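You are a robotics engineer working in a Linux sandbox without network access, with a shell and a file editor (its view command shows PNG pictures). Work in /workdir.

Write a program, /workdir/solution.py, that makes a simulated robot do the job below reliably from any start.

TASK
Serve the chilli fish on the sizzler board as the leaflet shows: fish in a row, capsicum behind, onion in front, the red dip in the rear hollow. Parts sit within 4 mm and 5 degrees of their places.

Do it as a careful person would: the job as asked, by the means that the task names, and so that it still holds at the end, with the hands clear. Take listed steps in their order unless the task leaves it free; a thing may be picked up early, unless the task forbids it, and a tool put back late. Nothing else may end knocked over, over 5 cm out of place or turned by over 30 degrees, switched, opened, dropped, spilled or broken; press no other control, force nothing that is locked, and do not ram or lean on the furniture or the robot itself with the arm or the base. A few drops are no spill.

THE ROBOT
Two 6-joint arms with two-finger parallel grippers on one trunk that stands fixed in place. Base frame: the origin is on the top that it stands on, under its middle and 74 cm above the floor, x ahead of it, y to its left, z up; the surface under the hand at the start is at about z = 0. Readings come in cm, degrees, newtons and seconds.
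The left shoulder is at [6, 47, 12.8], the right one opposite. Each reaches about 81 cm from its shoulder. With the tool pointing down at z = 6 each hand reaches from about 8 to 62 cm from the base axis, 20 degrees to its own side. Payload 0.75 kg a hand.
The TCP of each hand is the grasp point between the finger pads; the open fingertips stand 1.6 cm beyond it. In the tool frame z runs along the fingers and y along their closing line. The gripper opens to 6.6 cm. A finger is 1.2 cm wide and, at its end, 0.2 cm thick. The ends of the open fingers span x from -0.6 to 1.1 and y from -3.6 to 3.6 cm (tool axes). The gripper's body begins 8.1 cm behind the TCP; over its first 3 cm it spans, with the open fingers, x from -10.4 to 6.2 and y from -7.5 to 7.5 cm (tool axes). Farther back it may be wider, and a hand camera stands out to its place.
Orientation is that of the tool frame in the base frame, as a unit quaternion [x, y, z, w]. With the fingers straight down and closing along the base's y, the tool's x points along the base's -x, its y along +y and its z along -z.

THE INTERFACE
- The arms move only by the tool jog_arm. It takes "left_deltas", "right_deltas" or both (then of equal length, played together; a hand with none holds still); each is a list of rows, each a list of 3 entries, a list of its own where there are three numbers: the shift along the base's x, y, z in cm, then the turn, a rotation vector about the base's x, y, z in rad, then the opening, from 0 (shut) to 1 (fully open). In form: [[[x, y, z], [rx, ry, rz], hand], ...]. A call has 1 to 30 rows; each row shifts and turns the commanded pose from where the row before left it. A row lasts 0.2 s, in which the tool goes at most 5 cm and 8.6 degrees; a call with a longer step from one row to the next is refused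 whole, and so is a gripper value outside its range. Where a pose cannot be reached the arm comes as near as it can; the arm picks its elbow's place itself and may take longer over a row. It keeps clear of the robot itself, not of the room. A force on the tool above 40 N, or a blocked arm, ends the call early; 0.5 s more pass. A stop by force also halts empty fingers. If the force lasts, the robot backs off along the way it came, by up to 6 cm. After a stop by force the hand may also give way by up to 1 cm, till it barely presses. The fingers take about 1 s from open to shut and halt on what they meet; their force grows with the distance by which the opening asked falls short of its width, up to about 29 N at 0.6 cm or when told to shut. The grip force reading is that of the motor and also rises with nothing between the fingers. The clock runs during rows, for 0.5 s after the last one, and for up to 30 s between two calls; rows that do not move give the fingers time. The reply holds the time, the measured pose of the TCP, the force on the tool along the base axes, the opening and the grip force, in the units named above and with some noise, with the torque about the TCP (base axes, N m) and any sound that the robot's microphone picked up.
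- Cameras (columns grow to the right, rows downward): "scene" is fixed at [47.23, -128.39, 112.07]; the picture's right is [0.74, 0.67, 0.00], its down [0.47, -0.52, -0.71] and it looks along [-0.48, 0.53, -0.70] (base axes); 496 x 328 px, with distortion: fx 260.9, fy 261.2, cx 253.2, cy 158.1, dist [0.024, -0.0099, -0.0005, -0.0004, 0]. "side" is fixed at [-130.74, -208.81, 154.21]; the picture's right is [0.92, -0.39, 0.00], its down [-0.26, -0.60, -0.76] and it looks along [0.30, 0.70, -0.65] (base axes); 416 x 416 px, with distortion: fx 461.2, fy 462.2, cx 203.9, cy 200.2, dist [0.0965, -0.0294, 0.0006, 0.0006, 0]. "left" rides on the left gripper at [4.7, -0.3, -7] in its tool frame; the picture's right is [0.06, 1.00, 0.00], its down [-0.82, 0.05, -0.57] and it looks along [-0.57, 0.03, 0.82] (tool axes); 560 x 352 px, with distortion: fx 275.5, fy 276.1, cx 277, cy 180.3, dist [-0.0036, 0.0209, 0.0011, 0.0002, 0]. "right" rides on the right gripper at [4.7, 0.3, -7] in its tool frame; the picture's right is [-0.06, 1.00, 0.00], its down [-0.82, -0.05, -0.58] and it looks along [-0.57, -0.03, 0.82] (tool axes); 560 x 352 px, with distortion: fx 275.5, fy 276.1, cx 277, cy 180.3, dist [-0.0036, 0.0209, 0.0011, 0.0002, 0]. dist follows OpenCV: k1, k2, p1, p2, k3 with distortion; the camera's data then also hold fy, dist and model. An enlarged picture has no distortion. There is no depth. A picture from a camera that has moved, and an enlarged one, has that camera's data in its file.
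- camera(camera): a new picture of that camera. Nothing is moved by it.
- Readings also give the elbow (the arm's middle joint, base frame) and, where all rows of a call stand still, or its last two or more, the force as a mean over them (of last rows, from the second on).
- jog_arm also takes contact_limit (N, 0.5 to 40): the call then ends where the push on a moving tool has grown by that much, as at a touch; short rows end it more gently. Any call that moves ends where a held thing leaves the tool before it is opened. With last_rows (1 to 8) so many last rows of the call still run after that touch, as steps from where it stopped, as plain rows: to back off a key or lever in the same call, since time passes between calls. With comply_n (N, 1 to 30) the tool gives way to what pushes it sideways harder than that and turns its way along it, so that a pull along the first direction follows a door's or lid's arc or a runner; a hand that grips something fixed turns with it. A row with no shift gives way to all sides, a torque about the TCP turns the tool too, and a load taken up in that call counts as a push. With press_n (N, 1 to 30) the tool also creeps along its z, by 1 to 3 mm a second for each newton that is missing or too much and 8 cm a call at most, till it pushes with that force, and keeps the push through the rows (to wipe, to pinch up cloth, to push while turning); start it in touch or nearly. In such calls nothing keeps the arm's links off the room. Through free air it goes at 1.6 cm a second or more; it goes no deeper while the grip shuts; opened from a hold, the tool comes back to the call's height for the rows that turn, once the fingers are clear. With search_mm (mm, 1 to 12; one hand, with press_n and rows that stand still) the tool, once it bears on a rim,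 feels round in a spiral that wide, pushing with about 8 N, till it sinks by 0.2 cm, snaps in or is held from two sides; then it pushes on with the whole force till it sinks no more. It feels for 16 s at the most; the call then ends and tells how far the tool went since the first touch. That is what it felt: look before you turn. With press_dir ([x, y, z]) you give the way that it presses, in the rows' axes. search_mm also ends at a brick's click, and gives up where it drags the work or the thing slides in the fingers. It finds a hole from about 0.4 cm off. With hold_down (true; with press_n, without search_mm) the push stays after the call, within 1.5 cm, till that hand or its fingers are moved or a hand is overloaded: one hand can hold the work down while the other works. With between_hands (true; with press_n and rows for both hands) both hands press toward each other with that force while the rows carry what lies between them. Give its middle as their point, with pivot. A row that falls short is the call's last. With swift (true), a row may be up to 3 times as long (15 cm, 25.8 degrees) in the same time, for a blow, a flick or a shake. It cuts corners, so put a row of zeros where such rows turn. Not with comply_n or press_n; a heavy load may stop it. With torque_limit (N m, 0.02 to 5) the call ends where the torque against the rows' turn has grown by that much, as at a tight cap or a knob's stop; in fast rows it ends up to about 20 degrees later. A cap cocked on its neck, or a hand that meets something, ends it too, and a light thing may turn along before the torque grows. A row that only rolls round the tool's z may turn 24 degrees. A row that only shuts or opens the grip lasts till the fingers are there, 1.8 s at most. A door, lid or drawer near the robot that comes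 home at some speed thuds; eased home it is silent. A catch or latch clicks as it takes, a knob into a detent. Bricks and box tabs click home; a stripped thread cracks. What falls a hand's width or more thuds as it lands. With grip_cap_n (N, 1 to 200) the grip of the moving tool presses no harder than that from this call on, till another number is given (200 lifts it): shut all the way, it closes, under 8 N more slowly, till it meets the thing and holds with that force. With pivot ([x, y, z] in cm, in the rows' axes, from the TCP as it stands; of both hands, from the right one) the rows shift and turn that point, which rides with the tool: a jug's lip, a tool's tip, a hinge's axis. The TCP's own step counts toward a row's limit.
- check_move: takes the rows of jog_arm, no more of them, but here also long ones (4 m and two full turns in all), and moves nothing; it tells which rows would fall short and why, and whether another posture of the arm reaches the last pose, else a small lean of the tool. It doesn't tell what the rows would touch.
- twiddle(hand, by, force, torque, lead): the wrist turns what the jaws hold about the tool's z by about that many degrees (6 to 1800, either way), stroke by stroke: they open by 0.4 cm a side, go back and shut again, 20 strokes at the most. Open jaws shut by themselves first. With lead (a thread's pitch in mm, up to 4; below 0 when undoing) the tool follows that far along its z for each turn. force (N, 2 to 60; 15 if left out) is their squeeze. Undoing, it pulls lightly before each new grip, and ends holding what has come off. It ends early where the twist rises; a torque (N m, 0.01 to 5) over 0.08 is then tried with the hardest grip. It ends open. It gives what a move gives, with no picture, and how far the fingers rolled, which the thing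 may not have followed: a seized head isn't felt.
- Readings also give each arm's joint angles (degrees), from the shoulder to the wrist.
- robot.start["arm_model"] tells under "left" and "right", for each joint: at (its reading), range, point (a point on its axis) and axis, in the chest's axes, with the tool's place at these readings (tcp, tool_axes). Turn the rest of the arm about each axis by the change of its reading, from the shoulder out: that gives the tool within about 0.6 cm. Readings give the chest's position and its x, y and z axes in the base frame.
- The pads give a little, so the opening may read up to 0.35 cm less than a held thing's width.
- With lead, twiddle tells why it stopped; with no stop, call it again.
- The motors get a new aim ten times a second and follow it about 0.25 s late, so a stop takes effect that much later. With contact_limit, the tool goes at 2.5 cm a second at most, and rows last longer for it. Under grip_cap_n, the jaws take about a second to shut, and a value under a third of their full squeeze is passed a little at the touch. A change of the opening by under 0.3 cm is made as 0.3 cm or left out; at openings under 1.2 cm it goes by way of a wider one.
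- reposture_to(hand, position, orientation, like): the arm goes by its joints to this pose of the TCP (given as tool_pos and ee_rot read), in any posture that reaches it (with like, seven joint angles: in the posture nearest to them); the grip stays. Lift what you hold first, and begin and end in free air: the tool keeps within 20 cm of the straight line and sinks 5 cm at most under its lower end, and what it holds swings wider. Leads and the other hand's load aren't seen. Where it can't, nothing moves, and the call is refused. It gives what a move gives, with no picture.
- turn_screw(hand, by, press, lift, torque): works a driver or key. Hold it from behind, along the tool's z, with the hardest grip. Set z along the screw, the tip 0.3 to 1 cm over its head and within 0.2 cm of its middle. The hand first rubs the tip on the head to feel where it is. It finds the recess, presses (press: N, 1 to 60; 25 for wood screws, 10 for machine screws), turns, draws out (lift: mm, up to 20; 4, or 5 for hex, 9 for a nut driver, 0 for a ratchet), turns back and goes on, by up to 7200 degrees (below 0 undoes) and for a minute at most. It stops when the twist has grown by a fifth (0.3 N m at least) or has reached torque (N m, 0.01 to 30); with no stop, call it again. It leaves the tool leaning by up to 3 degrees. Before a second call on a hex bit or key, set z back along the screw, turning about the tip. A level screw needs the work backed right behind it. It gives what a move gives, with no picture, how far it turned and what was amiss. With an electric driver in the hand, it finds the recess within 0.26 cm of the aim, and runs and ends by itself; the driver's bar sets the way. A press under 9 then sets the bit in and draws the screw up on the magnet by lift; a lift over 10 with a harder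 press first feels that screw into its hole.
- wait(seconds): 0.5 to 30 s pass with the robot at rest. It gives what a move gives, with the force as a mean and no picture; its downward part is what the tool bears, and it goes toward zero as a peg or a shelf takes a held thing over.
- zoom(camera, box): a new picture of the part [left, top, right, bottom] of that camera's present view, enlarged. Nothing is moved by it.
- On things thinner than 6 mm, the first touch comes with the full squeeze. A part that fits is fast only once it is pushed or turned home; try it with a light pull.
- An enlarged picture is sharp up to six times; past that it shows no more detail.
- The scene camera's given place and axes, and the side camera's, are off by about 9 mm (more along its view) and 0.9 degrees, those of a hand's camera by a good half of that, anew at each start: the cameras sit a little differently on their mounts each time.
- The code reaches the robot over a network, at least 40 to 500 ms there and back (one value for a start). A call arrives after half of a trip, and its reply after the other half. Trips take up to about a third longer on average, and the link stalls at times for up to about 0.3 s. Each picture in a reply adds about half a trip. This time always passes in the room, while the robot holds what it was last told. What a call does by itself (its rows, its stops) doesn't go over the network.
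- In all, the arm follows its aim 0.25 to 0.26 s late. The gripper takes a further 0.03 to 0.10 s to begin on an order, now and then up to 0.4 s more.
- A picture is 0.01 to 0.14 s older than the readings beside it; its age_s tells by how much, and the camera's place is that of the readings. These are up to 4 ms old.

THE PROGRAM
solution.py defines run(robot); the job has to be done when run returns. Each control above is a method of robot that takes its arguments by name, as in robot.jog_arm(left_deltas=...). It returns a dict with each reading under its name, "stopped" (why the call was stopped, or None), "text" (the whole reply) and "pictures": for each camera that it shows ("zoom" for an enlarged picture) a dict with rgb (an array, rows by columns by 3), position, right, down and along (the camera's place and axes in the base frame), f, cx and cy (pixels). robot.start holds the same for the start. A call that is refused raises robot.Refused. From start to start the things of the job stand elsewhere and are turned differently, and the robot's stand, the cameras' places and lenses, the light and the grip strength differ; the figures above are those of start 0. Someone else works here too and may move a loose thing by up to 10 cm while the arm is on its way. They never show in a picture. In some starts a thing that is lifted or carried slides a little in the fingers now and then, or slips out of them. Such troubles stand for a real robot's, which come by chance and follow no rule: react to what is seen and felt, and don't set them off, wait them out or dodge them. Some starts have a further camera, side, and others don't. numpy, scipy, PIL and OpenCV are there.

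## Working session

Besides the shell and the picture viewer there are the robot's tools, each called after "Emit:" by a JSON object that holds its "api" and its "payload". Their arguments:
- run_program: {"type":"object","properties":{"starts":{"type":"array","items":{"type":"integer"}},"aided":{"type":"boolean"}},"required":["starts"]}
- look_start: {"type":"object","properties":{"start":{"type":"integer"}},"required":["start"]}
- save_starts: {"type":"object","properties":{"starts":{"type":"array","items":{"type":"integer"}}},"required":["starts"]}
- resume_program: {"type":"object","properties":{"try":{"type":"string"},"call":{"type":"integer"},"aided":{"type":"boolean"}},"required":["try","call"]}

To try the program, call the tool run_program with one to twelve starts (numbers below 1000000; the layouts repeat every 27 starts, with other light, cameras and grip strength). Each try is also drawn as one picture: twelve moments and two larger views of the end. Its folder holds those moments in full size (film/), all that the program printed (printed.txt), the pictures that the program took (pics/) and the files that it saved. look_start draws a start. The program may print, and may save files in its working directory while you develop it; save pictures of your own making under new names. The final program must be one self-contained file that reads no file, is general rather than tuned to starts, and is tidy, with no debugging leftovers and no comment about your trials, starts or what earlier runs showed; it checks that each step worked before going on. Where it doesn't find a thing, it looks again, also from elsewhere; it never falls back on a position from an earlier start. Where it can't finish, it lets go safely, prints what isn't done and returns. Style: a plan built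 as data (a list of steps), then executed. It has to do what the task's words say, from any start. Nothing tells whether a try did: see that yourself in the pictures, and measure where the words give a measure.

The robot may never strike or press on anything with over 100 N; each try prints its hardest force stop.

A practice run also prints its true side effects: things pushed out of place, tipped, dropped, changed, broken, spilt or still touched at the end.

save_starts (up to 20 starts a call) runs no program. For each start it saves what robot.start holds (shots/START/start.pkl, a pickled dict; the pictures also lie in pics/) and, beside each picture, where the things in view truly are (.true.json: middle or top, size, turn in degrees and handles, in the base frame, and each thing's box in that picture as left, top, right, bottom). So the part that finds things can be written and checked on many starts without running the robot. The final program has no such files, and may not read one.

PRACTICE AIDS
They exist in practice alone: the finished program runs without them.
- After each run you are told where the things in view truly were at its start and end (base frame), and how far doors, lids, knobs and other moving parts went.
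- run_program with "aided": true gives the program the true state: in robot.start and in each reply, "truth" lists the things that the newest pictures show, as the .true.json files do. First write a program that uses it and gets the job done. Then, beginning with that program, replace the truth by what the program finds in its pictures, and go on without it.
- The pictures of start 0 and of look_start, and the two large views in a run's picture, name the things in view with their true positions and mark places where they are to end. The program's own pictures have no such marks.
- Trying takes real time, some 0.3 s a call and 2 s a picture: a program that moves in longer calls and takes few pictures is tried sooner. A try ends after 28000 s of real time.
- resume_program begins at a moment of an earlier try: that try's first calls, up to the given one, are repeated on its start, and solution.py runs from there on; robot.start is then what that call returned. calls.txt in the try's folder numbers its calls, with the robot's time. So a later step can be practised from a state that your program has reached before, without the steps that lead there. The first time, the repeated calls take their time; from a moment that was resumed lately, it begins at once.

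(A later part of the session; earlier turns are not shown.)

Emit:
{"api": "run_program", "payload": {"starts": [1080,1081,1084,1087,1088,1089,1090,1093,1094,1096,1098,1100], "aided": false}}

```text
start 1080: the program ran to its end; ended at 1601 s after 844 calls; force stops 0; side effects: none; picture: runs/027_start1080/film.png
truly, at the start (base frame, cm): wooden sizzler board middle [36.5, 14.7, 1.0], turned -90.0 degrees; black sizzler dish middle [37.8, 53.8, 1.4], turned 4.0 degrees; glazed chilli fish piece middle [27.1, -21.9, 1.6], turned 17.0 degrees; glazed chilli fish piece middle [28.7, -31.3, 1.6], turned 150.0 degrees; glazed chilli fish piece middle [34.0, -15.4, 1.6], turned 12.0 degrees; glazed chilli fish piece middle [34.4, -21.9, 1.6], turned -3.0 degrees; capsicum chunk middle [41.9, -12.5, 1.3], turned 125.0 degrees; capsicum chunk middle [41.8, -24.9, 1.3], turned -178.0 degrees; red onion chunk middle [47.1, -14.3, 1.3], turned -73.0 degrees; red onion chunk middle [48.8, -22.2, 1.3], turned 69.0 degrees; glass of chilli dip middle [48.3, 42.9, 2.1], turned -86.0 degrees; glass of soy dip middle [39.3, 42.4, 2.1], turned -86.0 degrees; lime half middle [30.1, 41.8, 1.5], turned -86.0 degrees; black handled serving spoon middle [42.3, -29.8, 1.1], turned -178.0 degrees; white food tray middle [37.5, -22.2, 0.7], turned -88.0 degrees; sizzler leaflet middle [61.3, 13.5, 13.3], turned -94.0 degrees
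truly, at the end (base frame, cm): wooden sizzler board middle [36.5, 14.7, 1.0], turned -90.0 degrees; black sizzler dish middle [39.2, 19.0, 2.4], turned -90.0 degrees; glazed chilli fish piece middle [39.3, 27.4, 3.1], turned -1.0 degrees; glazed chilli fish piece middle [39.3, 15.2, 3.1], turned 0.0 degrees; glazed chilli fish piece middle [39.2, 11.0, 3.1], turned 0.0 degrees; glazed chilli fish piece middle [39.3, 23.1, 3.1], turned -1.0 degrees; glazed chilli fish piece middle [39.2, 19.2, 3.1], turned -1.0 degrees; red onion chunk middle [35.0, 14.7, 2.8], turned -91.0 degrees; glass of chilli dip middle [43.4, 0.9, 3.1], turned 66.0 degrees; glass of soy dip middle [36.2, 0.9, 3.1], turned 51.0 degrees; lime half middle [29.4, 0.8, 2.5], turned -72.0 degrees; black handled serving spoon middle [28.6, 19.6, 2.1], turned -90.0 degrees; yellow napkin middle [36.1, -46.0, 0.6], its own corners [[28.6, -45.8, 0.1], [18.4, -55.4, 0.2], [37.1, -39.8, 0.2], [55.5, -39.3, 0.9]], 54% lying open; grey serving tray middle [38.1, 50.2, 0.7], turned -86.0 degrees; white food tray middle [37.4, -22.2, 0.7], turned -88.0 degrees

start 1081: the program ran to its end; ended at 1244 s after 702 calls; force stops 0; side effects: none; picture: runs/027_start1081/film.png
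truly, at the start (base frame, cm): wooden sizzler board middle [33.7, 3.3, 1.0], turned -92.0 degrees; black sizzler dish middle [38.5, 41.8, 1.4], turned 0.0 degrees; glazed chilli fish piece middle [28.0, -24.4, 1.6], turned -10.0 degrees; glazed chilli fish piece middle [28.2, -30.8, 1.6], turned 15.0 degrees; glazed chilli fish piece middle [28.1, -37.4, 1.6], turned -20.0 degrees; glazed chilli fish piece middle [35.3, -24.6, 1.6], turned 10.0 degrees; glazed chilli fish piece middle [35.5, -31.1, 1.6], turned -5.0 degrees; capsicum chunk middle [43.3, -34.2, 1.3], turned 178.0 degrees; capsicum chunk middle [49.3, -33.5, 1.3], turned 43.0 degrees; red onion chunk middle [49.8, -22.0, 1.3], turned -57.0 degrees; red onion chunk middle [47.1, -28.6, 1.3], turned -179.0 degrees; glass of chilli dip middle [48.3, 30.3, 2.1], turned -90.0 degrees; glass of soy dip middle [39.3, 30.3, 2.1], turned -90.0 degrees; lime half middle [30.0, 30.3, 1.5], turned -90.0 degrees; black handled serving spoon middle [43.1, -39.4, 1.1], turned -180.0 degrees; white food tray middle [38.5, -31.6, 0.7], turned -90.0 degrees
truly, at the end (base frame, cm): wooden sizzler board middle [33.7, 3.2, 1.0], turned -92.0 degrees; black sizzler dish middle [36.5, 7.6, 2.4], turned -93.0 degrees; glazed chilli fish piece middle [36.3, 3.6, 3.1], turned -2.0 degrees; glazed chilli fish piece middle [36.6, 7.6, 3.1], turned -3.0 degrees; glazed chilli fish piece middle [36.2, -0.5, 3.1], turned -4.0 degrees; glazed chilli fish piece middle [36.8, 15.7, 3.1], turned -4.0 degrees; glazed chilli fish piece middle [36.7, 11.7, 3.1], turned -2.0 degrees; capsicum chunk middle [40.7, 11.9, 2.8], turned -93.0 degrees; capsicum chunk middle [40.5, 3.2, 2.8], turned -92.0 degrees; red onion chunk middle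 [32.1, 3.2, 2.8], turned -92.0 degrees; red onion chunk middle [32.6, 12.2, 2.8], turned -93.0 degrees; glass of chilli dip middle [40.0, -10.9, 3.3], turned 162.0 degrees; glass of soy dip middle [33.0, -10.6, 3.1], turned 28.0 degrees; lime half middle [26.3, -10.4, 2.5], turned -22.0 degrees; black handled serving spoon middle [26.1, 8.2, 2.1], turned -92.0 degrees; grey serving tray middle [38.5, 38.2, 0.7], turned -90.0 degrees

start 1084: the program ran to its end; ended at 1337 s after 797 calls; force stops 0; side effects: none; picture: runs/027_start1084/film.png
truly, at the start (base frame, cm): wooden sizzler board middle [36.3, 2.2, 1.0], turned -87.0 degrees; black sizzler dish middle [36.7, 42.6, 1.4], turned -2.0 degrees; glazed chilli fish piece middle [40.9, -29.2, 1.6], turned -176.0 degrees; glazed chilli fish piece middle [27.8, -32.3, 1.6], turned 18.0 degrees; glazed chilli fish piece middle [29.2, -41.8, 1.6], turned 1.0 degrees; glazed chilli fish piece middle [34.3, -22.6, 1.6], turned -167.0 degrees; glazed chilli fish piece middle [26.8, -23.9, 1.6], turned 86.0 degrees; capsicum chunk middle [41.7, -23.4, 1.3], turned -171.0 degrees; capsicum chunk middle [41.9, -34.4, 1.3], turned 75.0 degrees; red onion chunk middle [47.7, -24.6, 1.3], turned -72.0 degrees; red onion chunk middle [47.0, -29.8, 1.3], turned 174.0 degrees; glass of chilli dip middle [46.0, 30.8, 2.1], turned -92.0 degrees; glass of soy dip middle [37.0, 31.1, 2.1], turned -92.0 degrees; lime half middle [27.7, 31.5, 1.5], turned -92.0 degrees; black handled serving spoon middle [43.0, -40.1, 1.1], turned -177.0 degrees; white food tray middle [38.1, -32.6, 0.7], turned -87.0 degrees
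truly, at the end (base frame, cm): wooden sizzler board middle [36.3, 2.2, 1.0], turned -87.0 degrees; black sizzler dish middle [38.7, 6.8, 2.4], turned -86.0 degrees; glazed chilli fish piece middle [38.4, 10.9, 3.1], turned 3.0 degrees; glazed chilli fish piece middle [38.9, 6.9, 3.1], turned 3.0 degrees; glazed chilli fish piece middle [39.0, 2.8, 3.1], turned 3.0 degrees; glazed chilli fish piece middle [38.2, 14.9, 3.1], turned 4.0 degrees; glazed chilli fish piece middle [39.2, -1.4, 3.1], turned 2.0 degrees; capsicum chunk middle [42.4, 11.6, 2.8], turned -88.0 degrees; capsicum chunk middle [43.0, 2.6, 2.8], turned -87.0 degrees; red onion chunk middle [34.3, 11.1, 2.8], turned -87.0 degrees; red onion chunk middle [35.1, 2.3, 2.8], turned -86.0 degrees; glass of chilli dip middle [44.0, -11.3, 3.1], turned 72.0 degrees; glass of soy dip middle [36.8, -11.6, 3.1], turned 77.0 degrees; lime half middle [30.1, -12.0, 2.5], turned 36.0 degrees; black handled serving spoon middle [28.3, 6.5, 2.1], turned -86.0 degrees; grey serving tray middle [36.5, 39.0, 0.7], turned -92.0 degrees

start 1087: the program ran to its end; ended at 1295 s after 748 calls; force stops 0; side effects: none; picture: runs/027_start1087/film.png
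truly, at the start (base frame, cm): wooden sizzler board middle [35.9, -1.6, 1.0], turned -92.0 degrees; black sizzler dish middle [36.6, 36.8, 1.4], turned 1.0 degrees; glazed chilli fish piece middle [27.1, -26.0, 1.6], turned -50.0 degrees; glazed chilli fish piece middle [27.2, -34.7, 1.6], turned 15.0 degrees; glazed chilli fish piece middle [27.3, -44.6, 1.6], turned 166.0 degrees; glazed chilli fish piece middle [34.3, -28.5, 1.6], turned 10.0 degrees; glazed chilli fish piece middle [33.5, -37.6, 1.6], turned 83.0 degrees; capsicum chunk middle [40.7, -31.2, 1.3], turned 8.0 degrees; capsicum chunk middle [42.7, -49.1, 0.9], turned -116.0 degrees; red onion chunk middle [49.4, -31.1, 1.3], turned 59.0 degrees; red onion chunk middle [49.7, -38.2, 1.3], turned -15.0 degrees; glass of chilli dip middle [46.6, 25.5, 2.1], turned -89.0 degrees; glass of soy dip middle [37.6, 25.3, 2.1], turned -89.0 degrees; lime half middle [28.3, 25.1, 1.5], turned -89.0 degrees; black handled serving spoon middle [42.0, -43.3, 1.1], turned -180.0 degrees; grey serving tray middle [36.7, 33.2, 0.7], turned -89.0 degrees
truly, at the end (base frame, cm): wooden sizzler board middle [35.9, -1.6, 1.0], turned -92.0 degrees; black sizzler dish middle [38.7, 2.8, 2.4], turned -92.0 degrees; glazed chilli fish piece middle [38.3, -5.4, 3.1], turned -2.0 degrees; glazed chilli fish piece middle [38.5, -1.2, 3.1], turned -2.0 degrees; glazed chilli fish piece middle [38.7, 2.9, 3.1], turned -2.0 degrees; glazed chilli fish piece middle [38.8, 10.9, 3.1], turned -3.0 degrees; glazed chilli fish piece middle [38.7, 6.7, 3.1], turned -3.0 degrees; capsicum chunk middle [42.8, 7.2, 2.8], turned -93.0 degrees; capsicum chunk middle [42.6, -1.9, 2.8], turned -93.0 degrees; red onion chunk middle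 [34.9, 7.5, 2.8], turned -92.0 degrees; red onion chunk middle [34.3, -1.5, 2.8], turned -92.0 degrees; glass of chilli dip middle [42.2, -15.6, 3.1], turned 167.0 degrees; glass of soy dip middle [35.1, -15.3, 3.1], turned 147.0 degrees; lime half middle [28.5, -15.2, 2.5], turned -9.0 degrees; black handled serving spoon middle [28.3, 3.5, 2.1], turned -92.0 degrees; white food tray middle [37.5, -35.5, 0.7], turned -90.0 degrees

start 1088: the program ran to its end; ended at 2250 s after 1163 calls; force stops 0; side effects: none; picture: runs/027_start1088/film.png
truly, at the start (base frame, cm): wooden sizzler board middle [30.1, -2.9, 1.0], turned -92.0 degrees; black sizzler dish middle [33.6, 38.7, 1.4], turned -10.0 degrees; glazed chilli fish piece middle [22.0, -28.3, 1.6], turned -10.0 degrees; glazed chilli fish piece middle [22.2, -34.7, 1.6], turned 15.0 degrees; glazed chilli fish piece middle [22.0, -41.3, 1.6], turned -20.0 degrees; glazed chilli fish piece middle [29.3, -28.5, 1.6], turned 10.0 degrees; glazed chilli fish piece middle [29.5, -35.0, 1.6], turned -5.0 degrees; capsicum chunk middle [42.9, -35.5, 1.3], turned 78.0 degrees; capsicum chunk middle [33.5, -49.2, 0.9], turned -109.0 degrees; red onion chunk middle [35.3, -25.4, 1.3], turned -151.0 degrees; red onion chunk middle [36.9, -35.2, 1.3], turned 178.0 degrees; glass of chilli dip middle [41.2, 25.6, 2.1], turned -100.0 degrees; glass of soy dip middle [32.4, 27.2, 2.1], turned -100.0 degrees; lime half middle [23.2, 28.9, 1.5], turned -100.0 degrees; black handled serving spoon middle [37.0, -43.3, 1.1], turned -180.0 degrees; white food tray middle [32.5, -35.5, 0.7], turned -90.0 degrees
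truly, at the end (base frame, cm): wooden sizzler board middle [30.1, -2.9, 1.0], turned -92.0 degrees; black sizzler dish middle [32.9, 1.5, 2.4], turned -91.0 degrees; glazed chilli fish piece middle [33.2, 9.6, 3.1], turned -2.0 degrees; glazed chilli fish piece middle [32.7, -2.7, 3.1], turned -2.0 degrees; glazed chilli fish piece middle [32.6, -6.7, 3.1], turned -2.0 degrees; glazed chilli fish piece middle [33.0, 5.8, 3.1], turned -3.0 degrees; glazed chilli fish piece middle [32.9, 1.6, 3.1], turned -2.0 degrees; capsicum chunk middle [37.1, 5.8, 2.8], turned -91.0 degrees; capsicum chunk middle [36.9, -3.1, 2.8], turned -92.0 degrees; red onion chunk middle [28.8, -2.8, 2.8], turned -93.0 degrees; red onion chunk middle [28.8, 6.0, 2.8], turned -92.0 degrees; glass of chilli dip middle [36.5, -17.0, 3.1], turned 164.0 degrees; glass of soy dip middle [29.5, -16.7, 3.1], turned 69.0 degrees; lime half middle [22.5, -16.5, 2.5], turned -22.0 degrees; black handled serving spoon middle [22.7, 2.1, 2.1], turned -92.0 degrees; white food tray middle [32.5, -35.5, 0.7], turned -90.0 degrees

start 1089: the program ran to its end; ended at 1469 s after 778 calls; force stops 0; side effects: none; picture: runs/027_start1089/film.png
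truly, at the start (base frame, cm): wooden sizzler board middle [35.2, 3.7, 1.0], turned -84.0 degrees; black sizzler dish middle [38.6, 45.0, 1.4], turned -11.0 degrees; glazed chilli fish piece middle [38.8, -37.2, 1.6], turned 37.0 degrees; glazed chilli fish piece middle [27.2, -29.7, 1.6], turned 15.0 degrees; glazed chilli fish piece middle [27.8, -21.0, 1.6], turned 15.0 degrees; glazed chilli fish piece middle [34.3, -23.5, 1.6], turned 10.0 degrees; glazed chilli fish piece middle [34.5, -30.0, 1.6], turned -5.0 degrees; capsicum chunk middle [42.3, -21.2, 1.3], turned 125.0 degrees; red onion chunk middle [42.4, -29.9, 1.3], turned 134.0 degrees; red onion chunk middle [47.5, -29.5, 1.3], turned -100.0 degrees; glass of chilli dip middle [46.0, 31.8, 2.1], turned -101.0 degrees; glass of soy dip middle [37.2, 33.6, 2.1], turned -101.0 degrees; lime half middle [28.1, 35.3, 1.5], turned -101.0 degrees; black handled serving spoon middle [47.7, -43.6, 0.7], turned 179.0 degrees; white food tray middle [37.5, -30.5, 0.7], turned -90.0 degrees; sizzler leaflet middle [62.2, 4.0, 13.3], turned -90.0 degrees
truly, at the end (base frame, cm): wooden sizzler board middle [35.2, 3.7, 1.0], turned -84.0 degrees; black sizzler dish middle [37.4, 8.4, 2.4], turned -84.0 degrees; glazed chilli fish piece middle [37.8, 4.5, 3.1], turned 5.0 degrees; glazed chilli fish piece middle [37.4, 8.5, 3.1], turned 5.0 degrees; glazed chilli fish piece middle [38.2, 0.3, 3.1], turned 5.0 degrees; glazed chilli fish piece middle [36.6, 16.4, 3.1], turned 5.0 degrees; glazed chilli fish piece middle [37.1, 12.3, 3.1], turned 5.0 degrees; capsicum chunk middle [41.1, 13.2, 2.8], turned -83.0 degrees; capsicum chunk middle [41.9, 4.4, 2.8], turned -85.0 degrees; red onion chunk middle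 [32.9, 12.4, 2.8], turned -85.0 degrees; red onion chunk middle [33.7, 3.5, 2.8], turned -84.0 degrees; glass of chilli dip middle [43.4, -9.5, 3.1], turned 76.0 degrees; glass of soy dip middle [36.4, -10.1, 3.1], turned 46.0 degrees; lime half middle [29.7, -10.9, 2.5], turned 27.0 degrees; black handled serving spoon middle [27.1, 7.7, 2.1], turned -85.0 degrees; grey serving tray middle [37.9, 41.5, 0.7], turned -101.0 degrees

start 1090: the program ran to its end; ended at 1548 s after 831 calls; force stops 0; side effects: none; picture: runs/027_start1090/film.png
truly, at the start (base frame, cm): wooden sizzler board middle [34.1, 13.7, 1.0], turned -85.0 degrees; black sizzler dish middle [38.6, 52.3, 1.4], turned 0.0 degrees; glazed chilli fish piece middle [26.5, -12.7, 1.6], turned -11.0 degrees; glazed chilli fish piece middle [26.6, -19.1, 1.6], turned 14.0 degrees; glazed chilli fish piece middle [26.2, -25.7, 1.6], turned -21.0 degrees; glazed chilli fish piece middle [33.8, -13.0, 1.6], turned 9.0 degrees; glazed chilli fish piece middle [33.8, -21.7, 1.6], turned -97.0 degrees; capsicum chunk middle [40.5, -12.7, 1.3], turned -76.0 degrees; capsicum chunk middle [40.6, -21.9, 1.3], turned -125.0 degrees; red onion chunk middle [47.0, -12.8, 1.3], turned -76.0 degrees; red onion chunk middle [47.3, -21.2, 1.3], turned -126.0 degrees; glass of chilli dip middle [48.3, 40.8, 2.1], turned -90.0 degrees; glass of soy dip middle [39.3, 40.8, 2.1], turned -90.0 degrees; lime half middle [30.0, 40.9, 1.5], turned -90.0 degrees; black handled serving spoon middle [41.2, -28.0, 1.1], turned 179.0 degrees; white food tray middle [36.8, -20.1, 0.7], turned -91.0 degrees
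truly, at the end (base frame, cm): wooden sizzler board middle [34.5, 13.7, 1.0], turned -85.0 degrees; black sizzler dish middle [36.6, 18.3, 2.4], turned -85.0 degrees; glazed chilli fish piece middle [35.9, 26.6, 3.1], turned 3.0 degrees; glazed chilli fish piece middle [36.5, 18.4, 3.1], turned 3.0 degrees; glazed chilli fish piece middle [37.2, 10.2, 3.1], turned 4.0 degrees; glazed chilli fish piece middle [37.0, 14.1, 3.1], turned 4.0 degrees; capsicum chunk middle [41.0, 14.1, 2.8], turned -86.0 degrees; red onion chunk middle [32.2, 22.4, 2.8], turned -85.0 degrees; red onion chunk middle [32.8, 13.6, 2.8], turned -84.0 degrees; glass of chilli dip middle [42.2, 0.5, 3.1], turned 48.0 degrees; glass of soy dip middle [35.4, -0.1, 3.1], turned -137.0 degrees; lime half middle [28.7, -0.6, 2.5], turned 56.0 degrees; black handled serving spoon middle [26.3, 17.9, 2.1], turned -85.0 degrees; yellow napkin middle [36.1, -46.0, 0.6], its own corners [[28.6, -45.8, 0.1], [18.4, -55.4, 0.2], [37.1, -39.8, 0.2], [55.5, -39.3, 0.9]], 54% lying open; grey serving tray middle [38.6, 48.7, 0.7], turned -90.0 degrees; white food tray middle [36.7, -20.2, 0.7], turned -91.0 degrees

start 1093: the program ran to its end; ended at 1545 s after 840 calls; force stops 0; side effects: none; picture: runs/027_start1093/film.png
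truly, at the start (base frame, cm): wooden sizzler board middle [30.8, -2.3, 1.0], turned -84.0 degrees; black sizzler dish middle [32.6, 38.3, 1.4], turned -9.0 degrees; glazed chilli fish piece middle [22.0, -28.3, 1.6], turned -10.0 degrees; glazed chilli fish piece middle [22.2, -34.7, 1.6], turned 15.0 degrees; glazed chilli fish piece middle [22.0, -41.3, 1.6], turned -20.0 degrees; glazed chilli fish piece middle [29.3, -26.8, 1.6], turned -101.0 degrees; glazed chilli fish piece middle [29.5, -35.0, 1.6], turned -5.0 degrees; capsicum chunk middle [36.4, -26.6, 1.3], turned -138.0 degrees; capsicum chunk middle [35.5, -37.8, 1.3], turned 141.0 degrees; red onion chunk middle [42.5, -28.0, 1.3], turned -75.0 degrees; red onion chunk middle [42.2, -37.2, 1.3], turned -86.0 degrees; glass of chilli dip middle [40.6, 25.4, 2.1], turned -99.0 degrees; glass of soy dip middle [31.7, 26.8, 2.1], turned -99.0 degrees; lime half middle [22.5, 28.2, 1.5], turned -99.0 degrees; black handled serving spoon middle [37.0, -43.3, 1.1], turned -180.0 degrees; sizzler leaflet middle [58.5, -2.0, 13.3], turned -90.0 degrees
truly, at the end (base frame, cm): wooden sizzler board middle [30.8, -2.3, 1.0], turned -84.0 degrees; black sizzler dish middle [32.9, 2.5, 2.4], turned -85.0 degrees; glazed chilli fish piece middle [32.5, 6.5, 3.1], turned 5.0 degrees; glazed chilli fish piece middle [32.7, 2.5, 3.1], turned 5.0 degrees; glazed chilli fish piece middle [33.5, -5.7, 3.1], turned 4.0 degrees; glazed chilli fish piece middle [33.2, -1.6, 3.1], turned 4.0 degrees; glazed chilli fish piece middle [32.0, 10.6, 3.1], turned 6.0 degrees; capsicum chunk middle [36.5, 7.3, 2.8], turned -85.0 degrees; capsicum chunk middle [37.2, -1.6, 2.8], turned -86.0 degrees; red onion chunk middle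 [28.6, 6.5, 2.8], turned -85.0 degrees; red onion chunk middle [29.4, -2.3, 2.8], turned -85.0 degrees; glass of chilli dip middle [39.0, -15.3, 3.1], turned 164.0 degrees; glass of soy dip middle [32.0, -15.9, 3.1], turned 169.0 degrees; lime half middle [25.3, -16.9, 2.5], turned 139.0 degrees; black handled serving spoon middle [22.6, 1.5, 2.1], turned -84.0 degrees; white food tray middle [32.5, -35.5, 0.7], turned -90.0 degrees

start 1094: the program ran to its end; ended at 1634 s after 859 calls; force stops 0; side effects: none; picture: runs/027_start1094/film.png
truly, at the start (base frame, cm): wooden sizzler board middle [35.5, 8.8, 1.0], turned -88.0 degrees; black sizzler dish middle [37.5, 45.1, 1.4], turned 0.0 degrees; glazed chilli fish piece middle [27.2, -20.4, 1.6], turned -7.0 degrees; glazed chilli fish piece middle [27.7, -26.8, 1.6], turned 18.0 degrees; glazed chilli fish piece middle [27.9, -33.4, 1.6], turned -17.0 degrees; glazed chilli fish piece middle [34.5, -20.3, 1.6], turned 13.0 degrees; glazed chilli fish piece middle [35.0, -26.7, 1.6], turned -2.0 degrees; capsicum chunk middle [41.0, -20.6, 1.3], turned -85.0 degrees; capsicum chunk middle [41.5, -25.9, 1.3], turned -97.0 degrees; red onion chunk middle [49.7, -19.6, 1.3], turned -113.0 degrees; red onion chunk middle [48.0, -25.6, 1.3], turned -97.0 degrees; glass of chilli dip middle [47.3, 33.6, 2.1], turned -90.0 degrees; glass of soy dip middle [38.3, 33.6, 2.1], turned -90.0 degrees; lime half middle [29.0, 33.6, 1.5], turned -90.0 degrees; black handled serving spoon middle [42.9, -34.7, 1.1], turned -177.0 degrees; white food tray middle [38.1, -27.1, 0.7], turned -87.0 degrees
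truly, at the end (base frame, cm): wooden sizzler board middle [35.6, 8.8, 1.0], turned -88.0 degrees; black sizzler dish middle [38.1, 13.3, 2.4], turned -89.0 degrees; glazed chilli fish piece middle [37.9, 17.4, 3.1], turned 2.0 degrees; glazed chilli fish piece middle [38.1, 9.2, 3.1], turned 0.0 degrees; glazed chilli fish piece middle [38.1, 5.2, 3.1], turned 0.0 degrees; glazed chilli fish piece middle [37.9, 21.5, 3.1], turned 1.0 degrees; glazed chilli fish piece middle [38.2, 13.3, 3.1], turned 0.0 degrees; capsicum chunk middle [42.1, 17.7, 2.8], turned -88.0 degrees; capsicum chunk middle [42.2, 9.0, 2.8], turned -88.0 degrees; red onion chunk middle [34.1, 8.7, 2.8], turned -88.0 degrees; red onion chunk middle [34.1, 17.6, 2.8], turned -89.0 degrees; glass of chilli dip middle [42.9, -4.9, 3.1], turned -141.0 degrees; glass of soy dip middle [35.8, -5.0, 3.1], turned -22.0 degrees; lime half middle [28.9, -5.3, 2.5], turned 51.0 degrees; black handled serving spoon middle [27.7, 13.5, 2.1], turned -89.0 degrees; grey serving tray middle [37.5, 41.5, 0.7], turned -90.0 degrees

start 1096: the program ran to its end; ended at 1674 s after 923 calls; force stops 0; side effects: none; picture: runs/027_start1096/film.png
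truly, at the start (base frame, cm): wooden sizzler board middle [33.8, 3.0, 1.0], turned -97.0 degrees; black sizzler dish middle [37.5, 40.1, 1.4], turned 0.0 degrees; glazed chilli fish piece middle [26.7, -21.3, 1.6], turned 93.0 degrees; glazed chilli fish piece middle [26.5, -28.9, 1.6], turned 20.0 degrees; glazed chilli fish piece middle [27.0, -36.3, 1.6], turned -20.0 degrees; glazed chilli fish piece middle [38.9, -21.4, 1.6], turned -52.0 degrees; glazed chilli fish piece middle [34.5, -30.0, 1.6], turned -5.0 degrees; capsicum chunk middle [46.6, -20.8, 1.3], turned 121.0 degrees; capsicum chunk middle [41.0, -29.5, 1.3], turned -100.0 degrees; red onion chunk middle [46.1, -28.6, 1.3], turned 107.0 degrees; red onion chunk middle [45.8, -44.1, 0.9], turned -22.0 degrees; glass of chilli dip middle [47.3, 28.6, 2.1], turned -90.0 degrees; glass of soy dip middle [38.3, 28.6, 2.1], turned -90.0 degrees; lime half middle [29.0, 28.6, 1.5], turned -90.0 degrees; black handled serving spoon middle [42.0, -38.3, 1.1], turned -180.0 degrees; white food tray middle [37.5, -30.5, 0.7], turned -90.0 degrees
truly, at the end (base frame, cm): wooden sizzler board middle [33.8, 3.0, 1.0], turned -97.0 degrees; black sizzler dish middle [36.9, 7.3, 2.4], turned -97.0 degrees; glazed chilli fish piece middle [36.0, -1.0, 3.1], turned -7.0 degrees; glazed chilli fish piece middle [37.0, 7.2, 3.1], turned -7.0 degrees; glazed chilli fish piece middle [37.5, 11.2, 3.1], turned -8.0 degrees; glazed chilli fish piece middle [36.3, 3.3, 3.1], turned -7.0 degrees; glazed chilli fish piece middle [37.8, 15.4, 3.1], turned -8.0 degrees; capsicum chunk middle [40.5, 2.2, 2.8], turned -97.0 degrees; capsicum chunk middle [41.2, 11.2, 2.8], turned -97.0 degrees; red onion chunk middle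 [33.4, 12.1, 2.8], turned -97.0 degrees; red onion chunk middle [32.2, 3.2, 2.8], turned -97.0 degrees; glass of chilli dip middle [38.9, -11.4, 3.1], turned 161.0 degrees; glass of soy dip middle [31.8, -10.6, 3.1], turned -14.0 degrees; lime half middle [25.1, -9.8, 2.5], turned 25.0 degrees; black handled serving spoon middle [26.5, 8.9, 2.1], turned -97.0 degrees; grey serving tray middle [37.5, 36.5, 0.7], turned -90.0 degrees

start 1098: the program ran to its end; ended at 1678 s after 795 calls; force stops 0; side effects: none; picture: runs/027_start1098/film.png
truly, at the start (base frame, cm): wooden sizzler board middle [35.1, 7.4, 1.0], turned -88.0 degrees; black sizzler dish middle [38.0, 47.3, 1.4], turned 0.0 degrees; glazed chilli fish piece middle [27.0, -18.3, 1.6], turned -10.0 degrees; glazed chilli fish piece middle [36.7, -39.1, 1.2], turned -178.0 degrees; glazed chilli fish piece middle [30.3, -39.3, 1.2], turned -168.0 degrees; glazed chilli fish piece middle [34.3, -18.5, 1.6], turned 10.0 degrees; glazed chilli fish piece middle [34.5, -25.0, 1.6], turned -5.0 degrees; capsicum chunk middle [42.9, -27.1, 1.3], turned 12.0 degrees; capsicum chunk middle [26.3, -33.0, 1.3], turned -86.0 degrees; red onion chunk middle [47.5, -18.0, 1.3], turned -75.0 degrees; red onion chunk middle [49.6, -27.5, 1.3], turned 10.0 degrees; glass of chilli dip middle [47.9, 35.8, 2.1], turned -90.0 degrees; glass of soy dip middle [38.9, 35.8, 2.1], turned -90.0 degrees; lime half middle [29.6, 35.8, 1.5], turned -90.0 degrees; black handled serving spoon middle [42.0, -33.3, 1.1], turned -180.0 degrees; white food tray middle [37.5, -25.5, 0.7], turned -90.0 degrees
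truly, at the end (base frame, cm): wooden sizzler board middle [35.1, 7.4, 1.0], turned -88.0 degrees; black sizzler dish middle [37.6, 11.9, 2.5], turned -89.0 degrees; glazed chilli fish piece middle [37.5, 16.1, 3.2], turned 1.0 degrees; glazed chilli fish piece middle [37.8, 3.9, 3.2], turned 1.0 degrees; glazed chilli fish piece middle [37.7, 8.1, 3.2], turned 1.0 degrees; glazed chilli fish piece middle [37.4, 20.1, 3.2], turned 1.0 degrees; glazed chilli fish piece middle [37.7, 11.9, 3.2], turned 1.0 degrees; capsicum chunk middle [41.5, 16.6, 2.8], turned -88.0 degrees; capsicum chunk middle [41.8, 7.8, 2.8], turned -88.0 degrees; red onion chunk middle [33.7, 7.4, 2.8], turned -88.0 degrees; glass of chilli dip middle [42.6, -6.0, 3.1], turned 42.0 degrees; glass of soy dip middle [35.4, -6.5, 3.1], turned -2.0 degrees; lime half middle [28.7, -6.7, 2.5], turned 37.0 degrees; black handled serving spoon middle [26.9, 11.9, 2.1], turned -87.0 degrees; grey serving tray middle [38.1, 43.7, 0.7], turned -90.0 degrees; yellow napkin middle [36.1, -51.0, 0.6], its own corners [[28.6, -50.8, 0.1], [18.4, -60.4, 0.2], [37.1, -44.8, 0.2], [55.5, -44.3, 0.9]], 54% lying open

start 1100: the program ran to its end; ended at 1192 s after 686 calls; force stops 0; side effects: none; picture: runs/027_start1100/film.png
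truly, at the start (base frame, cm): wooden sizzler board middle [29.3, -0.5, 1.0], turned -91.0 degrees; black sizzler dish middle [32.0, 35.8, 1.4], turned 2.0 degrees; glazed chilli fish piece middle [22.2, -38.8, 1.6], turned 13.0 degrees; glazed chilli fish piece middle [21.8, -45.3, 1.6], turned -22.0 degrees; glazed chilli fish piece middle [29.7, -34.0, 1.6], turned -170.0 degrees; glazed chilli fish piece middle [29.5, -39.4, 1.6], turned -7.0 degrees; capsicum chunk middle [36.3, -32.6, 1.3], turned -77.0 degrees; capsicum chunk middle [36.0, -39.1, 1.3], turned -102.0 degrees; red onion chunk middle [43.3, -31.6, 1.3], turned -160.0 degrees; red onion chunk middle [43.4, -41.2, 1.3], turned -74.0 degrees; glass of chilli dip middle [42.2, 24.6, 2.1], turned -88.0 degrees; glass of soy dip middle [33.2, 24.3, 2.1], turned -88.0 degrees; lime half middle [23.9, 24.0, 1.5], turned -88.0 degrees; black handled serving spoon middle [36.7, -48.0, 1.1], turned 178.0 degrees; sizzler leaflet middle [56.8, -3.6, 13.3], turned -86.0 degrees; white food tray middle [32.5, -40.0, 0.7], turned -92.0 degrees
truly, at the end (base frame, cm): wooden sizzler board middle [29.3, -0.5, 1.0], turned -91.0 degrees; black sizzler dish middle [31.9, 3.9, 2.4], turned -91.0 degrees; glazed chilli fish piece middle [31.9, 3.9, 3.1], turned -2.0 degrees; glazed chilli fish piece middle [31.8, -0.3, 3.1], turned -3.0 degrees; glazed chilli fish piece middle [31.7, -4.3, 3.1], turned -2.0 degrees; glazed chilli fish piece middle [32.0, 12.1, 3.1], turned -1.0 degrees; glazed chilli fish piece middle [31.9, 8.0, 3.1], turned -2.0 degrees; capsicum chunk middle [35.9, 8.4, 2.8], turned -92.0 degrees; capsicum chunk middle [35.9, -0.6, 2.8], turned -92.0 degrees; red onion chunk middle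 [27.9, -0.5, 2.8], turned -92.0 degrees; red onion chunk middle [27.9, 8.6, 2.8], turned -91.0 degrees; glass of chilli dip middle [35.8, -14.3, 3.1], turned 177.0 degrees; glass of soy dip middle [29.0, -14.3, 3.1], turned 29.0 degrees; lime half middle [22.1, -14.1, 2.5], turned 179.0 degrees; black handled serving spoon middle [21.6, 4.3, 2.1], turned -91.0 degrees; white food tray middle [32.5, -40.0, 0.7], turned -92.0 degrees
```

```bash
cd /workdir && ls runs/027_start1080 | head -20 && cat runs/027_*/printed.txt | head -30; grep -nE "TROUBLE|CRASH|examine|UNSERVE|IN THE WAY|FINAL" runs/027_*/notes.txt | cut -c1-200
```

```text
calls.txt
film
film.png
fits.pkl
log.pkl
notes.txt
pics
printed.txt
solution.py
runs/027_start1080/notes.txt:573:   examine soy dip best 0.78 tilt 4 upright 0.78 [38.85 42.75  0.57] 
runs/027_start1080/notes.txt:737:FINAL di fi fi fi fi fi ca ca on on so ch sp li t=1600 spent 23 cpu 105
runs/027_start1081/notes.txt:605:FINAL di fi fi fi fi fi ca ca on on so ch sp li t=1243 spent 19 cpu 96
runs/027_start1084/notes.txt:256:TROUBLE fish the fish is not where it was
runs/027_start1084/notes.txt:671:FINAL di fi fi fi fi fi ca ca on on so ch sp li t=1336 spent 25 cpu 105
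runs/027_start1087/notes.txt:132:TROUBLE fish the right arm was stopped (stopped in row 3 (right hand): the held thing left the tool; the commanded pose is now the measured one)
runs/027_start1087/notes.txt:614:FINAL di fi fi fi fi fi ca ca on on so ch sp li t=1294 spent 23 cpu 110
runs/027_start1088/notes.txt:112:TROUBLE fish the right arm was stopped (stopped in row 3 (right hand): the held thing left the tool; the commanded pose is now the measured one)
runs/027_start1088/notes.txt:140:TROUBLE fish the right arm was stopped (stopped in row 3 (right hand): the held thing left the tool; the commanded pose is now the measured one)
runs/027_start1088/notes.txt:589:TROUBLE chilli dip the dish is not where it was
runs/027_start1088/notes.txt:906:   examine chilli dip best 0.88 tilt 13 upright 0.00 [ 35.96 -16.28   1.36] 
runs/027_start1088/notes.txt:1016:FINAL di fi fi fi fi fi ca ca on on so ch sp li t=2249 spent 41 cpu 146
runs/027_start1089/notes.txt:652:FINAL di fi fi fi fi fi ca ca on on so ch sp li t=1468 spent 21 cpu 104
runs/027_start1090/notes.txt:46:TROUBLE dish the left arm was stopped (stopped in row 7 (left hand): the held thing left the tool; the commanded pose is now the measured one)
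runs/027_start1090/notes.txt:153:TROUBLE fish the fish is not where it was
runs/027_start1090/notes.txt:700:FINAL di fi fi fi fi fi ca ca on on so ch sp li t=1548 spent 27 cpu 113
runs/027_start1093/notes.txt:85:TROUBLE fish the right arm was stopped (stopped in row 18 (right hand): the held thing left the tool; the commanded pose is now the measured one)
runs/027_start1093/notes.txt:184:TROUBLE fish the right arm was stopped (stopped in row 16 (right hand): the held thing left the tool; the commanded pose is now the measured one)
runs/027_start1093/notes.txt:496:TROUBLE spoon the spoon is not where it was
runs/027_start1093/notes.txt:683:FINAL di fi fi fi fi fi ca ca on on so ch sp li t=1545 spent 31 cpu 106
runs/027_start1094/notes.txt:633:TROUBLE spoon the left arm was stopped (stopped in row 2 (left hand): the held thing left the tool; the commanded pose is now the measured one)
runs/027_start1094/notes.txt:751:FINAL di fi fi fi fi fi ca ca on on so ch sp li t=1633 spent 28 cpu 104
runs/027_start1096/notes.txt:202:TROUBLE fish the right arm was stopped (stopped in row 3 (right hand): the held thing left the tool; the commanded pose is now the measured one)
runs/027_start1096/notes.txt:597:TROUBLE spoon no spoon is to be seen
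runs/027_start1096/notes.txt:742:FINAL di fi fi fi fi fi ca ca on on so ch sp li t=1673 spent 28 cpu 150
runs/027_start1098/notes.txt:694:FINAL di fi fi fi fi fi ca ca on on so ch sp li t=1678 spent 22 cpu 108
runs/027_start1100/notes.txt:353:TROUBLE soy dip the soy dip is not where it was
runs/027_start1100/notes.txt:567:FINAL di fi fi fi fi fi ca ca on on so ch sp li t=1191 spent 20 cpu 90
```

```bash
cd /workdir && cat > dev/chk.py <<'EOF'
"""reads lines: START | bx by yaw | name x y z yaw ; ...   (names: di fi ca on ch so li sp)"""
import sys,numpy as np
def R(a): a=np.radians(a);return np.array([[np.cos(a),-np.sin(a)],[np.sin(a),np.cos(a)]])
SE={'di':[(-4.5,2.6,0)],'ch':[(13.8,6.8,None)],'so':[(13.8,-.2,None)],'li':[(13.8,-7,None)],'sp':[(-4.8,-7.8,0)]}
DS={'fi':[(4.1*k,0,90) for k in range(-2,3)],'ca':[(x,4.1,0) for x in(-4.5,4.5)],'on':[(x,-4.1,0) for x in(-4.5,4.5)]}
Z={'di':2.4,'fi':3.1,'ca':2.8,'on':2.8,'ch':3.1,'so':3.1,'li':2.5,'sp':2.1}
for line in sys.stdin:
    if '|' not in line: continue
    s,b,r=line.split('|');b=np.array(b.split(),float)
    T=[(t.split()[0],np.array(t.split()[1:],float)) for t in r.split(';') if t.strip()]
    d=[v for n,v in T if n=='di'][0];out=[];w=[0,0,0]
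    for n,v in T:
        es=[]
        if n in SE: es.append([(np.linalg.norm(b[:2]+R(b[2])@np.array(q[:2])-v[:2]),0 if q[2] is None else (v[3]-b[2]-q[2]+180)%360-180) for q in SE[n]])
        else:
            es.append([(np.linalg.norm(b[:2]+R(b[2])@(np.array(q[:2])+[-4.5,2.6])-v[:2]),(v[3]-b[2]-q[2]+180)%360-180) for q in DS[n]])
            es.append([(np.linalg.norm(d[:2]+R(d[3])@np.array(q[:2])-v[:2]),(v[3]-d[3]-q[2]+180)%360-180) for q in DS[n]])
        e=[min(x) for x in es];p=max(x[0] for x in e);a=max(abs(x[1]) for x in e);z=v[2]-Z[n]
        w=[max(w[0],p),max(w[1],a),max(w[2],abs(z))];out.append('%s %.2f/%d%s'%(n,p,a,' Z%+.1f'%z if abs(z)>.05 else ''))
    print(s.strip(),'n=%d worst %.2f cm %d deg dz %.1f :'%(len(T),*w),', '.join(out))
EOF
python3 dev/chk.py <<'EOF'
1080|36.5 14.7 -90|di 39.2 19.0 2.4 -90;fi 39.3 27.4 3.1 -1;fi 39.3 15.2 3.1 0;fi 39.2 11.0 3.1 0;fi 39.3 23.1 3.1 -1;fi 39.2 19.2 3.1 -1;on 35.0 14.7 2.8 -91;ch 43.4 0.9 3.1 0;so 36.2 0.9 3.1 0;li 29.4 0.8 2.5 0;sp 28.6 19.6 2.1 -90
1081|33.7 3.2 -92|di 36.5 7.6 2.4 -93;fi 36.3 3.6 3.1 -2;fi 36.6 7.6 3.1 -3;fi 36.2 -0.5 3.1 -4;fi 36.8 15.7 3.1 -4;fi 36.7 11.7 3.1 -2;ca 40.7 11.9 2.8 -93;ca 40.5 3.2 2.8 -92;on 32.1 3.2 2.8 -92;on 32.6 12.2 2.8 -93;ch 40.0 -10.9 3.3 0;so 33.0 -10.6 3.1 0;li 26.3 -10.4 2.5 0;sp 26.1 8.2 2.1 -92
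1084|36.3 2.2 -87|di 38.7 6.8 2.4 -86;fi 38.4 10.9 3.1 3;fi 38.9 6.9 3.1 3;fi 39.0 2.8 3.1 3;fi 38.2 14.9 3.1 4;fi 39.2 -1.4 3.1 2;ca 42.4 11.6 2.8 -88;ca 43.0 2.6 2.8 -87;on 34.3 11.1 2.8 -87;on 35.1 2.3 2.8 -86;ch 44.0 -11.3 3.1 0;so 36.8 -11.6 3.1 0;li 30.1 -12.0 2.5 0;sp 28.3 6.5 2.1 -86
1087|35.9 -1.6 -92|di 38.7 2.8 2.4 -92;fi 38.3 -5.4 3.1 -2;fi 38.5 -1.2 3.1 -2;fi 38.7 2.9 3.1 -2;fi 38.8 10.9 3.1 -3;fi 38.7 6.7 3.1 -3;ca 42.8 7.2 2.8 -93;ca 42.6 -1.9 2.8 -93;on 34.9 7.5 2.8 -92;on 34.3 -1.5 2.8 -92;ch 42.2 -15.6 3.1 0;so 35.1 -15.3 3.1 0;li 28.5 -15.2 2.5 0;sp 28.3 3.5 2.1 -92
1088|30.1 -2.9 -92|di 32.9 1.5 2.4 -91;fi 33.2 9.6 3.1 -2;fi 32.7 -2.7 3.1 -2;fi 32.6 -6.7 3.1 -2;fi 33.0 5.8 3.1 -3;fi 32.9 1.6 3.1 -2;ca 37.1 5.8 2.8 -91;ca 36.9 -3.1 2.8 -92;on 28.8 -2.8 2.8 -93;on 28.8 6.0 2.8 -92;ch 36.5 -17.0 3.1 0;so 29.5 -16.7 3.1 0;li 22.5 -16.5 2.5 0;sp 22.7 2.1 2.1 -92
1089|35.2 3.7 -84|di 37.4 8.4 2.4 -84;fi 37.8 4.5 3.1 5;fi 37.4 8.5 3.1 5;fi 38.2 0.3 3.1 5;fi 36.6 16.4 3.1 5;fi 37.1 12.3 3.1 5;ca 41.1 13.2 2.8 -83;ca 41.9 4.4 2.8 -85;on 32.9 12.4 2.8 -85;on 33.7 3.5 2.8 -84;ch 43.4 -9.5 3.1 0;so 36.4 -10.1 3.1 0;li 29.7 -10.9 2.5 0;sp 27.1 7.7 2.1 -85
1090|34.5 13.7 -85|di 36.6 18.3 2.4 -85;fi 35.9 26.6 3.1 3;fi 36.5 18.4 3.1 3;fi 37.2 10.2 3.1 4;fi 37.0 14.1 3.1 4;ca 41.0 14.1 2.8 -86;on 32.2 22.4 2.8 -85;on 32.8 13.6 2.8 -84;ch 42.2 0.5 3.1 0;so 35.4 -0.1 3.1 0;li 28.7 -0.6 2.5 0;sp 26.3 17.9 2.1 -85
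1093|30.8 -2.3 -84|di 32.9 2.5 2.4 -85;fi 32.5 6.5 3.1 5;fi 32.7 2.5 3.1 5;fi 33.5 -5.7 3.1 4;fi 33.2 -1.6 3.1 4;fi 32.0 10.6 3.1 6;ca 36.5 7.3 2.8 -85;ca 37.2 -1.6 2.8 -86;on 28.6 6.5 2.8 -85;on 29.4 -2.3 2.8 -85;ch 39.0 -15.3 3.1 0;so 32.0 -15.9 3.1 0;li 25.3 -16.9 2.5 0;sp 22.6 1.5 2.1 -84
1094|35.6 8.8 -88|di 38.1 13.3 2.4 -89;fi 37.9 17.4 3.1 2;fi 38.1 9.2 3.1 0;fi 38.1 5.2 3.1 0;fi 37.9 21.5 3.1 1;fi 38.2 13.3 3.1 0;ca 42.1 17.7 2.8 -88;ca 42.2 9.0 2.8 -88;on 34.1 8.7 2.8 -88;on 34.1 17.6 2.8 -89;ch 42.9 -4.9 3.1 0;so 35.8 -5.0 3.1 0;li 28.9 -5.3 2.5 0;sp 27.7 13.5 2.1 -89
1096|33.8 3.0 -97|di 36.9 7.3 2.4 -97;fi 36.0 -1.0 3.1 -7;fi 37.0 7.2 3.1 -7;fi 37.5 11.2 3.1 -8;fi 36.3 3.3 3.1 -7;fi 37.8 15.4 3.1 -8;ca 40.5 2.2 2.8 -97;ca 41.2 11.2 2.8 -97;on 33.4 12.1 2.8 -97;on 32.2 3.2 2.8 -97;ch 38.9 -11.4 3.1 0;so 31.8 -10.6 3.1 0;li 25.1 -9.8 2.5 0;sp 26.5 8.9 2.1 -97
1098|35.1 7.4 -88|di 37.6 11.9 2.5 -89;fi 37.5 16.1 3.2 1;fi 37.8 3.9 3.2 1;fi 37.7 8.1 3.2 1;fi 37.4 20.1 3.2 1;fi 37.7 11.9 3.2 1;ca 41.5 16.6 2.8 -88;ca 41.8 7.8 2.8 -88;on 33.7 7.4 2.8 -88;ch 42.6 -6.0 3.1 0;so 35.4 -6.5 3.1 0;li 28.7 -6.7 2.5 0;sp 26.9 11.9 2.1 -87
1100|29.3 -0.5 -91|di 31.9 3.9 2.4 -91;fi 31.9 3.9 3.1 -2;fi 31.8 -0.3 3.1 -3;fi 31.7 -4.3 3.1 -2;fi 32.0 12.1 3.1 -1;fi 31.9 8.0 3.1 -2;ca 35.9 8.4 2.8 -92;ca 35.9 -0.6 2.8 -92;on 27.9 -0.5 2.8 -92;on 27.9 8.6 2.8 -91;ch 35.8 -14.3 3.1 0;so 29.0 -14.3 3.1 0;li 22.1 -14.1 2.5 0;sp 21.6 4.3 2.1 -91
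EOF
grep -n "chilli" runs/027_start1081/notes.txt | cut -c1-200
```

```text
1080 n=11 worst 0.32 cm 1 deg dz 0.0 : di 0.22/0, fi 0.22/1, fi 0.32/0, fi 0.20/0, fi 0.28/1, fi 0.20/1, on 0.22/1, ch 0.10/0, so 0.10/0, li 0.14/0, sp 0.14/0
1081 n=14 worst 0.34 cm 2 deg dz 0.2 : di 0.05/1, fi 0.10/1, fi 0.14/1, fi 0.16/2, fi 0.16/2, fi 0.10/1, ca 0.13/1, ca 0.34/1, on 0.14/1, on 0.12/1, ch 0.07/0 Z+0.2, so 0.02/0, li 0.09/0, sp 0.07/0
1084 n=14 worst 0.35 cm 2 deg dz 0.0 : di 0.05/1, fi 0.05/1, fi 0.25/1, fi 0.14/1, fi 0.12/1, fi 0.12/2, ca 0.13/2, ca 0.10/1, on 0.10/1, on 0.35/1, ch 0.20/0, so 0.02/0, li 0.09/0, sp 0.09/1
1087 n=14 worst 0.24 cm 1 deg dz 0.0 : di 0.05/0, fi 0.11/0, fi 0.11/0, fi 0.10/0, fi 0.21/1, fi 0.24/1, ca 0.16/1, ca 0.07/1, on 0.19/0, on 0.16/0, ch 0.03/0, so 0.15/0, li 0.09/0, sp 0.04/0
1088 n=14 worst 0.24 cm 2 deg dz 0.0 : di 0.05/1, fi 0.19/1, fi 0.16/1, fi 0.16/1, fi 0.20/2, fi 0.10/1, ca 0.13/1, ca 0.11/1, on 0.20/2, on 0.19/1, ch 0.11/0, so 0.08/0, li 0.13/0, sp 0.24/0
1089 n=14 worst 0.31 cm 1 deg dz 0.0 : di 0.10/0, fi 0.18/1, fi 0.10/1, fi 0.08/1, fi 0.25/1, fi 0.31/1, ca 0.23/1, ca 0.07/1, on 0.16/1, on 0.09/0, ch 0.19/0, so 0.07/0, li 0.15/0, sp 0.16/1
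1090 n=12 worst 0.28 cm 2 deg dz 0.0 : di 0.15/0, fi 0.13/2, fi 0.20/2, fi 0.22/1, fi 0.23/1, ca 0.25/1, on 0.14/0, on 0.21/1, ch 0.28/0, so 0.11/0, li 0.06/0, sp 0.10/0
1093 n=14 worst 0.27 cm 2 deg dz 0.0 : di 0.06/1, fi 0.09/1, fi 0.22/1, fi 0.27/2, fi 0.15/2, fi 0.20/1, ca 0.10/1, ca 0.26/2, on 0.23/1, on 0.20/1, ch 0.01/0, so 0.15/0, li 0.15/0, sp 0.17/0
1094 n=14 worst 0.35 cm 2 deg dz 0.0 : di 0.11/1, fi 0.13/1, fi 0.12/2, fi 0.23/2, fi 0.17/1, fi 0.18/2, ca 0.35/1, ca 0.15/1, on 0.05/1, on 0.34/1, ch 0.15/0, so 0.08/0, li 0.20/0, sp 0.19/1
1096 n=14 worst 0.36 cm 1 deg dz 0.0 : di 0.15/0, fi 0.19/0, fi 0.14/0, fi 0.20/1, fi 0.26/0, fi 0.17/1, ca 0.16/0, ca 0.36/0, on 0.17/0, on 0.16/0, ch 0.13/0, so 0.14/0, li 0.08/0, sp 0.23/0
1098 n=13 worst 0.33 cm 1 deg dz 0.1 : di 0.11/1 Z+0.1, fi 0.10/1 Z+0.1, fi 0.21/1 Z+0.1, fi 0.30/1 Z+0.1, fi 0.17/1 Z+0.1, fi 0.18/1 Z+0.1, ca 0.18/1, ca 0.33/1, on 0.14/1, ch 0.27/0, so 0.10/0, li 0.13/0, sp 0.24/1
1100 n=14 worst 0.26 cm 2 deg dz 0.0 : di 0.09/0, fi 0.09/1, fi 0.19/2, fi 0.15/1, fi 0.13/0, fi 0.16/1, ca 0.26/1, ca 0.10/1, on 0.18/1, on 0.13/0, ch 0.13/0, so 0.14/0, li 0.09/0, sp 0.14/0
15:keep chilli dip []
16:find chilli dip 0.82 [48. 30.] 0.87
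64:keep chilli dip [0.84]
442:   measure chilli dip 0.98 51 0.01 [48.01 30.11  0.53] 1.1 
443:CHECK chilli dip 0 41.91 92.9 t=974 
445:   home chilli dip 0.85 51 0.01 [48.15 30.06  0.52] 16.1 
446:   home chilli dip 0.87 51 0.01 [48.05 30.14  0.49] 16.1 
447:   home chilli dip 0.88 51 0.01 [47.99 30.11  0.41] 16.1 
466:   measure chilli dip 0.96 51 0.01 [25.87 -5.71  1.99] -121.8 
469:   measure chilli dip 0.99 51 0.01 [25.87 -5.79  1.97] -121.8 
470:CHECK chilli dip 1 15.09 -30.0 t=1034 
474:   home chilli dip 0.97 51 0.03 [25.92 -5.72  1.88] -121.8 
477:   home chilli dip 0.93 51 0.03 [25.94 -5.83  1.89] -121.8 
480:   home chilli dip 0.92 50 0.03 [25.83 -5.83  1.9 ] -121.8 
499:   measure chilli dip 0.98 51 0.01 [ 39.92 -11.1    1.34] -91.8 
500:CHECK chilli dip 2 0.11 -0.0 t=1072 
595:   measure chilli dip 0.99 51 0.01 [ 39.93 -11.06   1.38] -91.8 
596:CHECK chilli dip 0 0.08 -0.0 t=1222 
```

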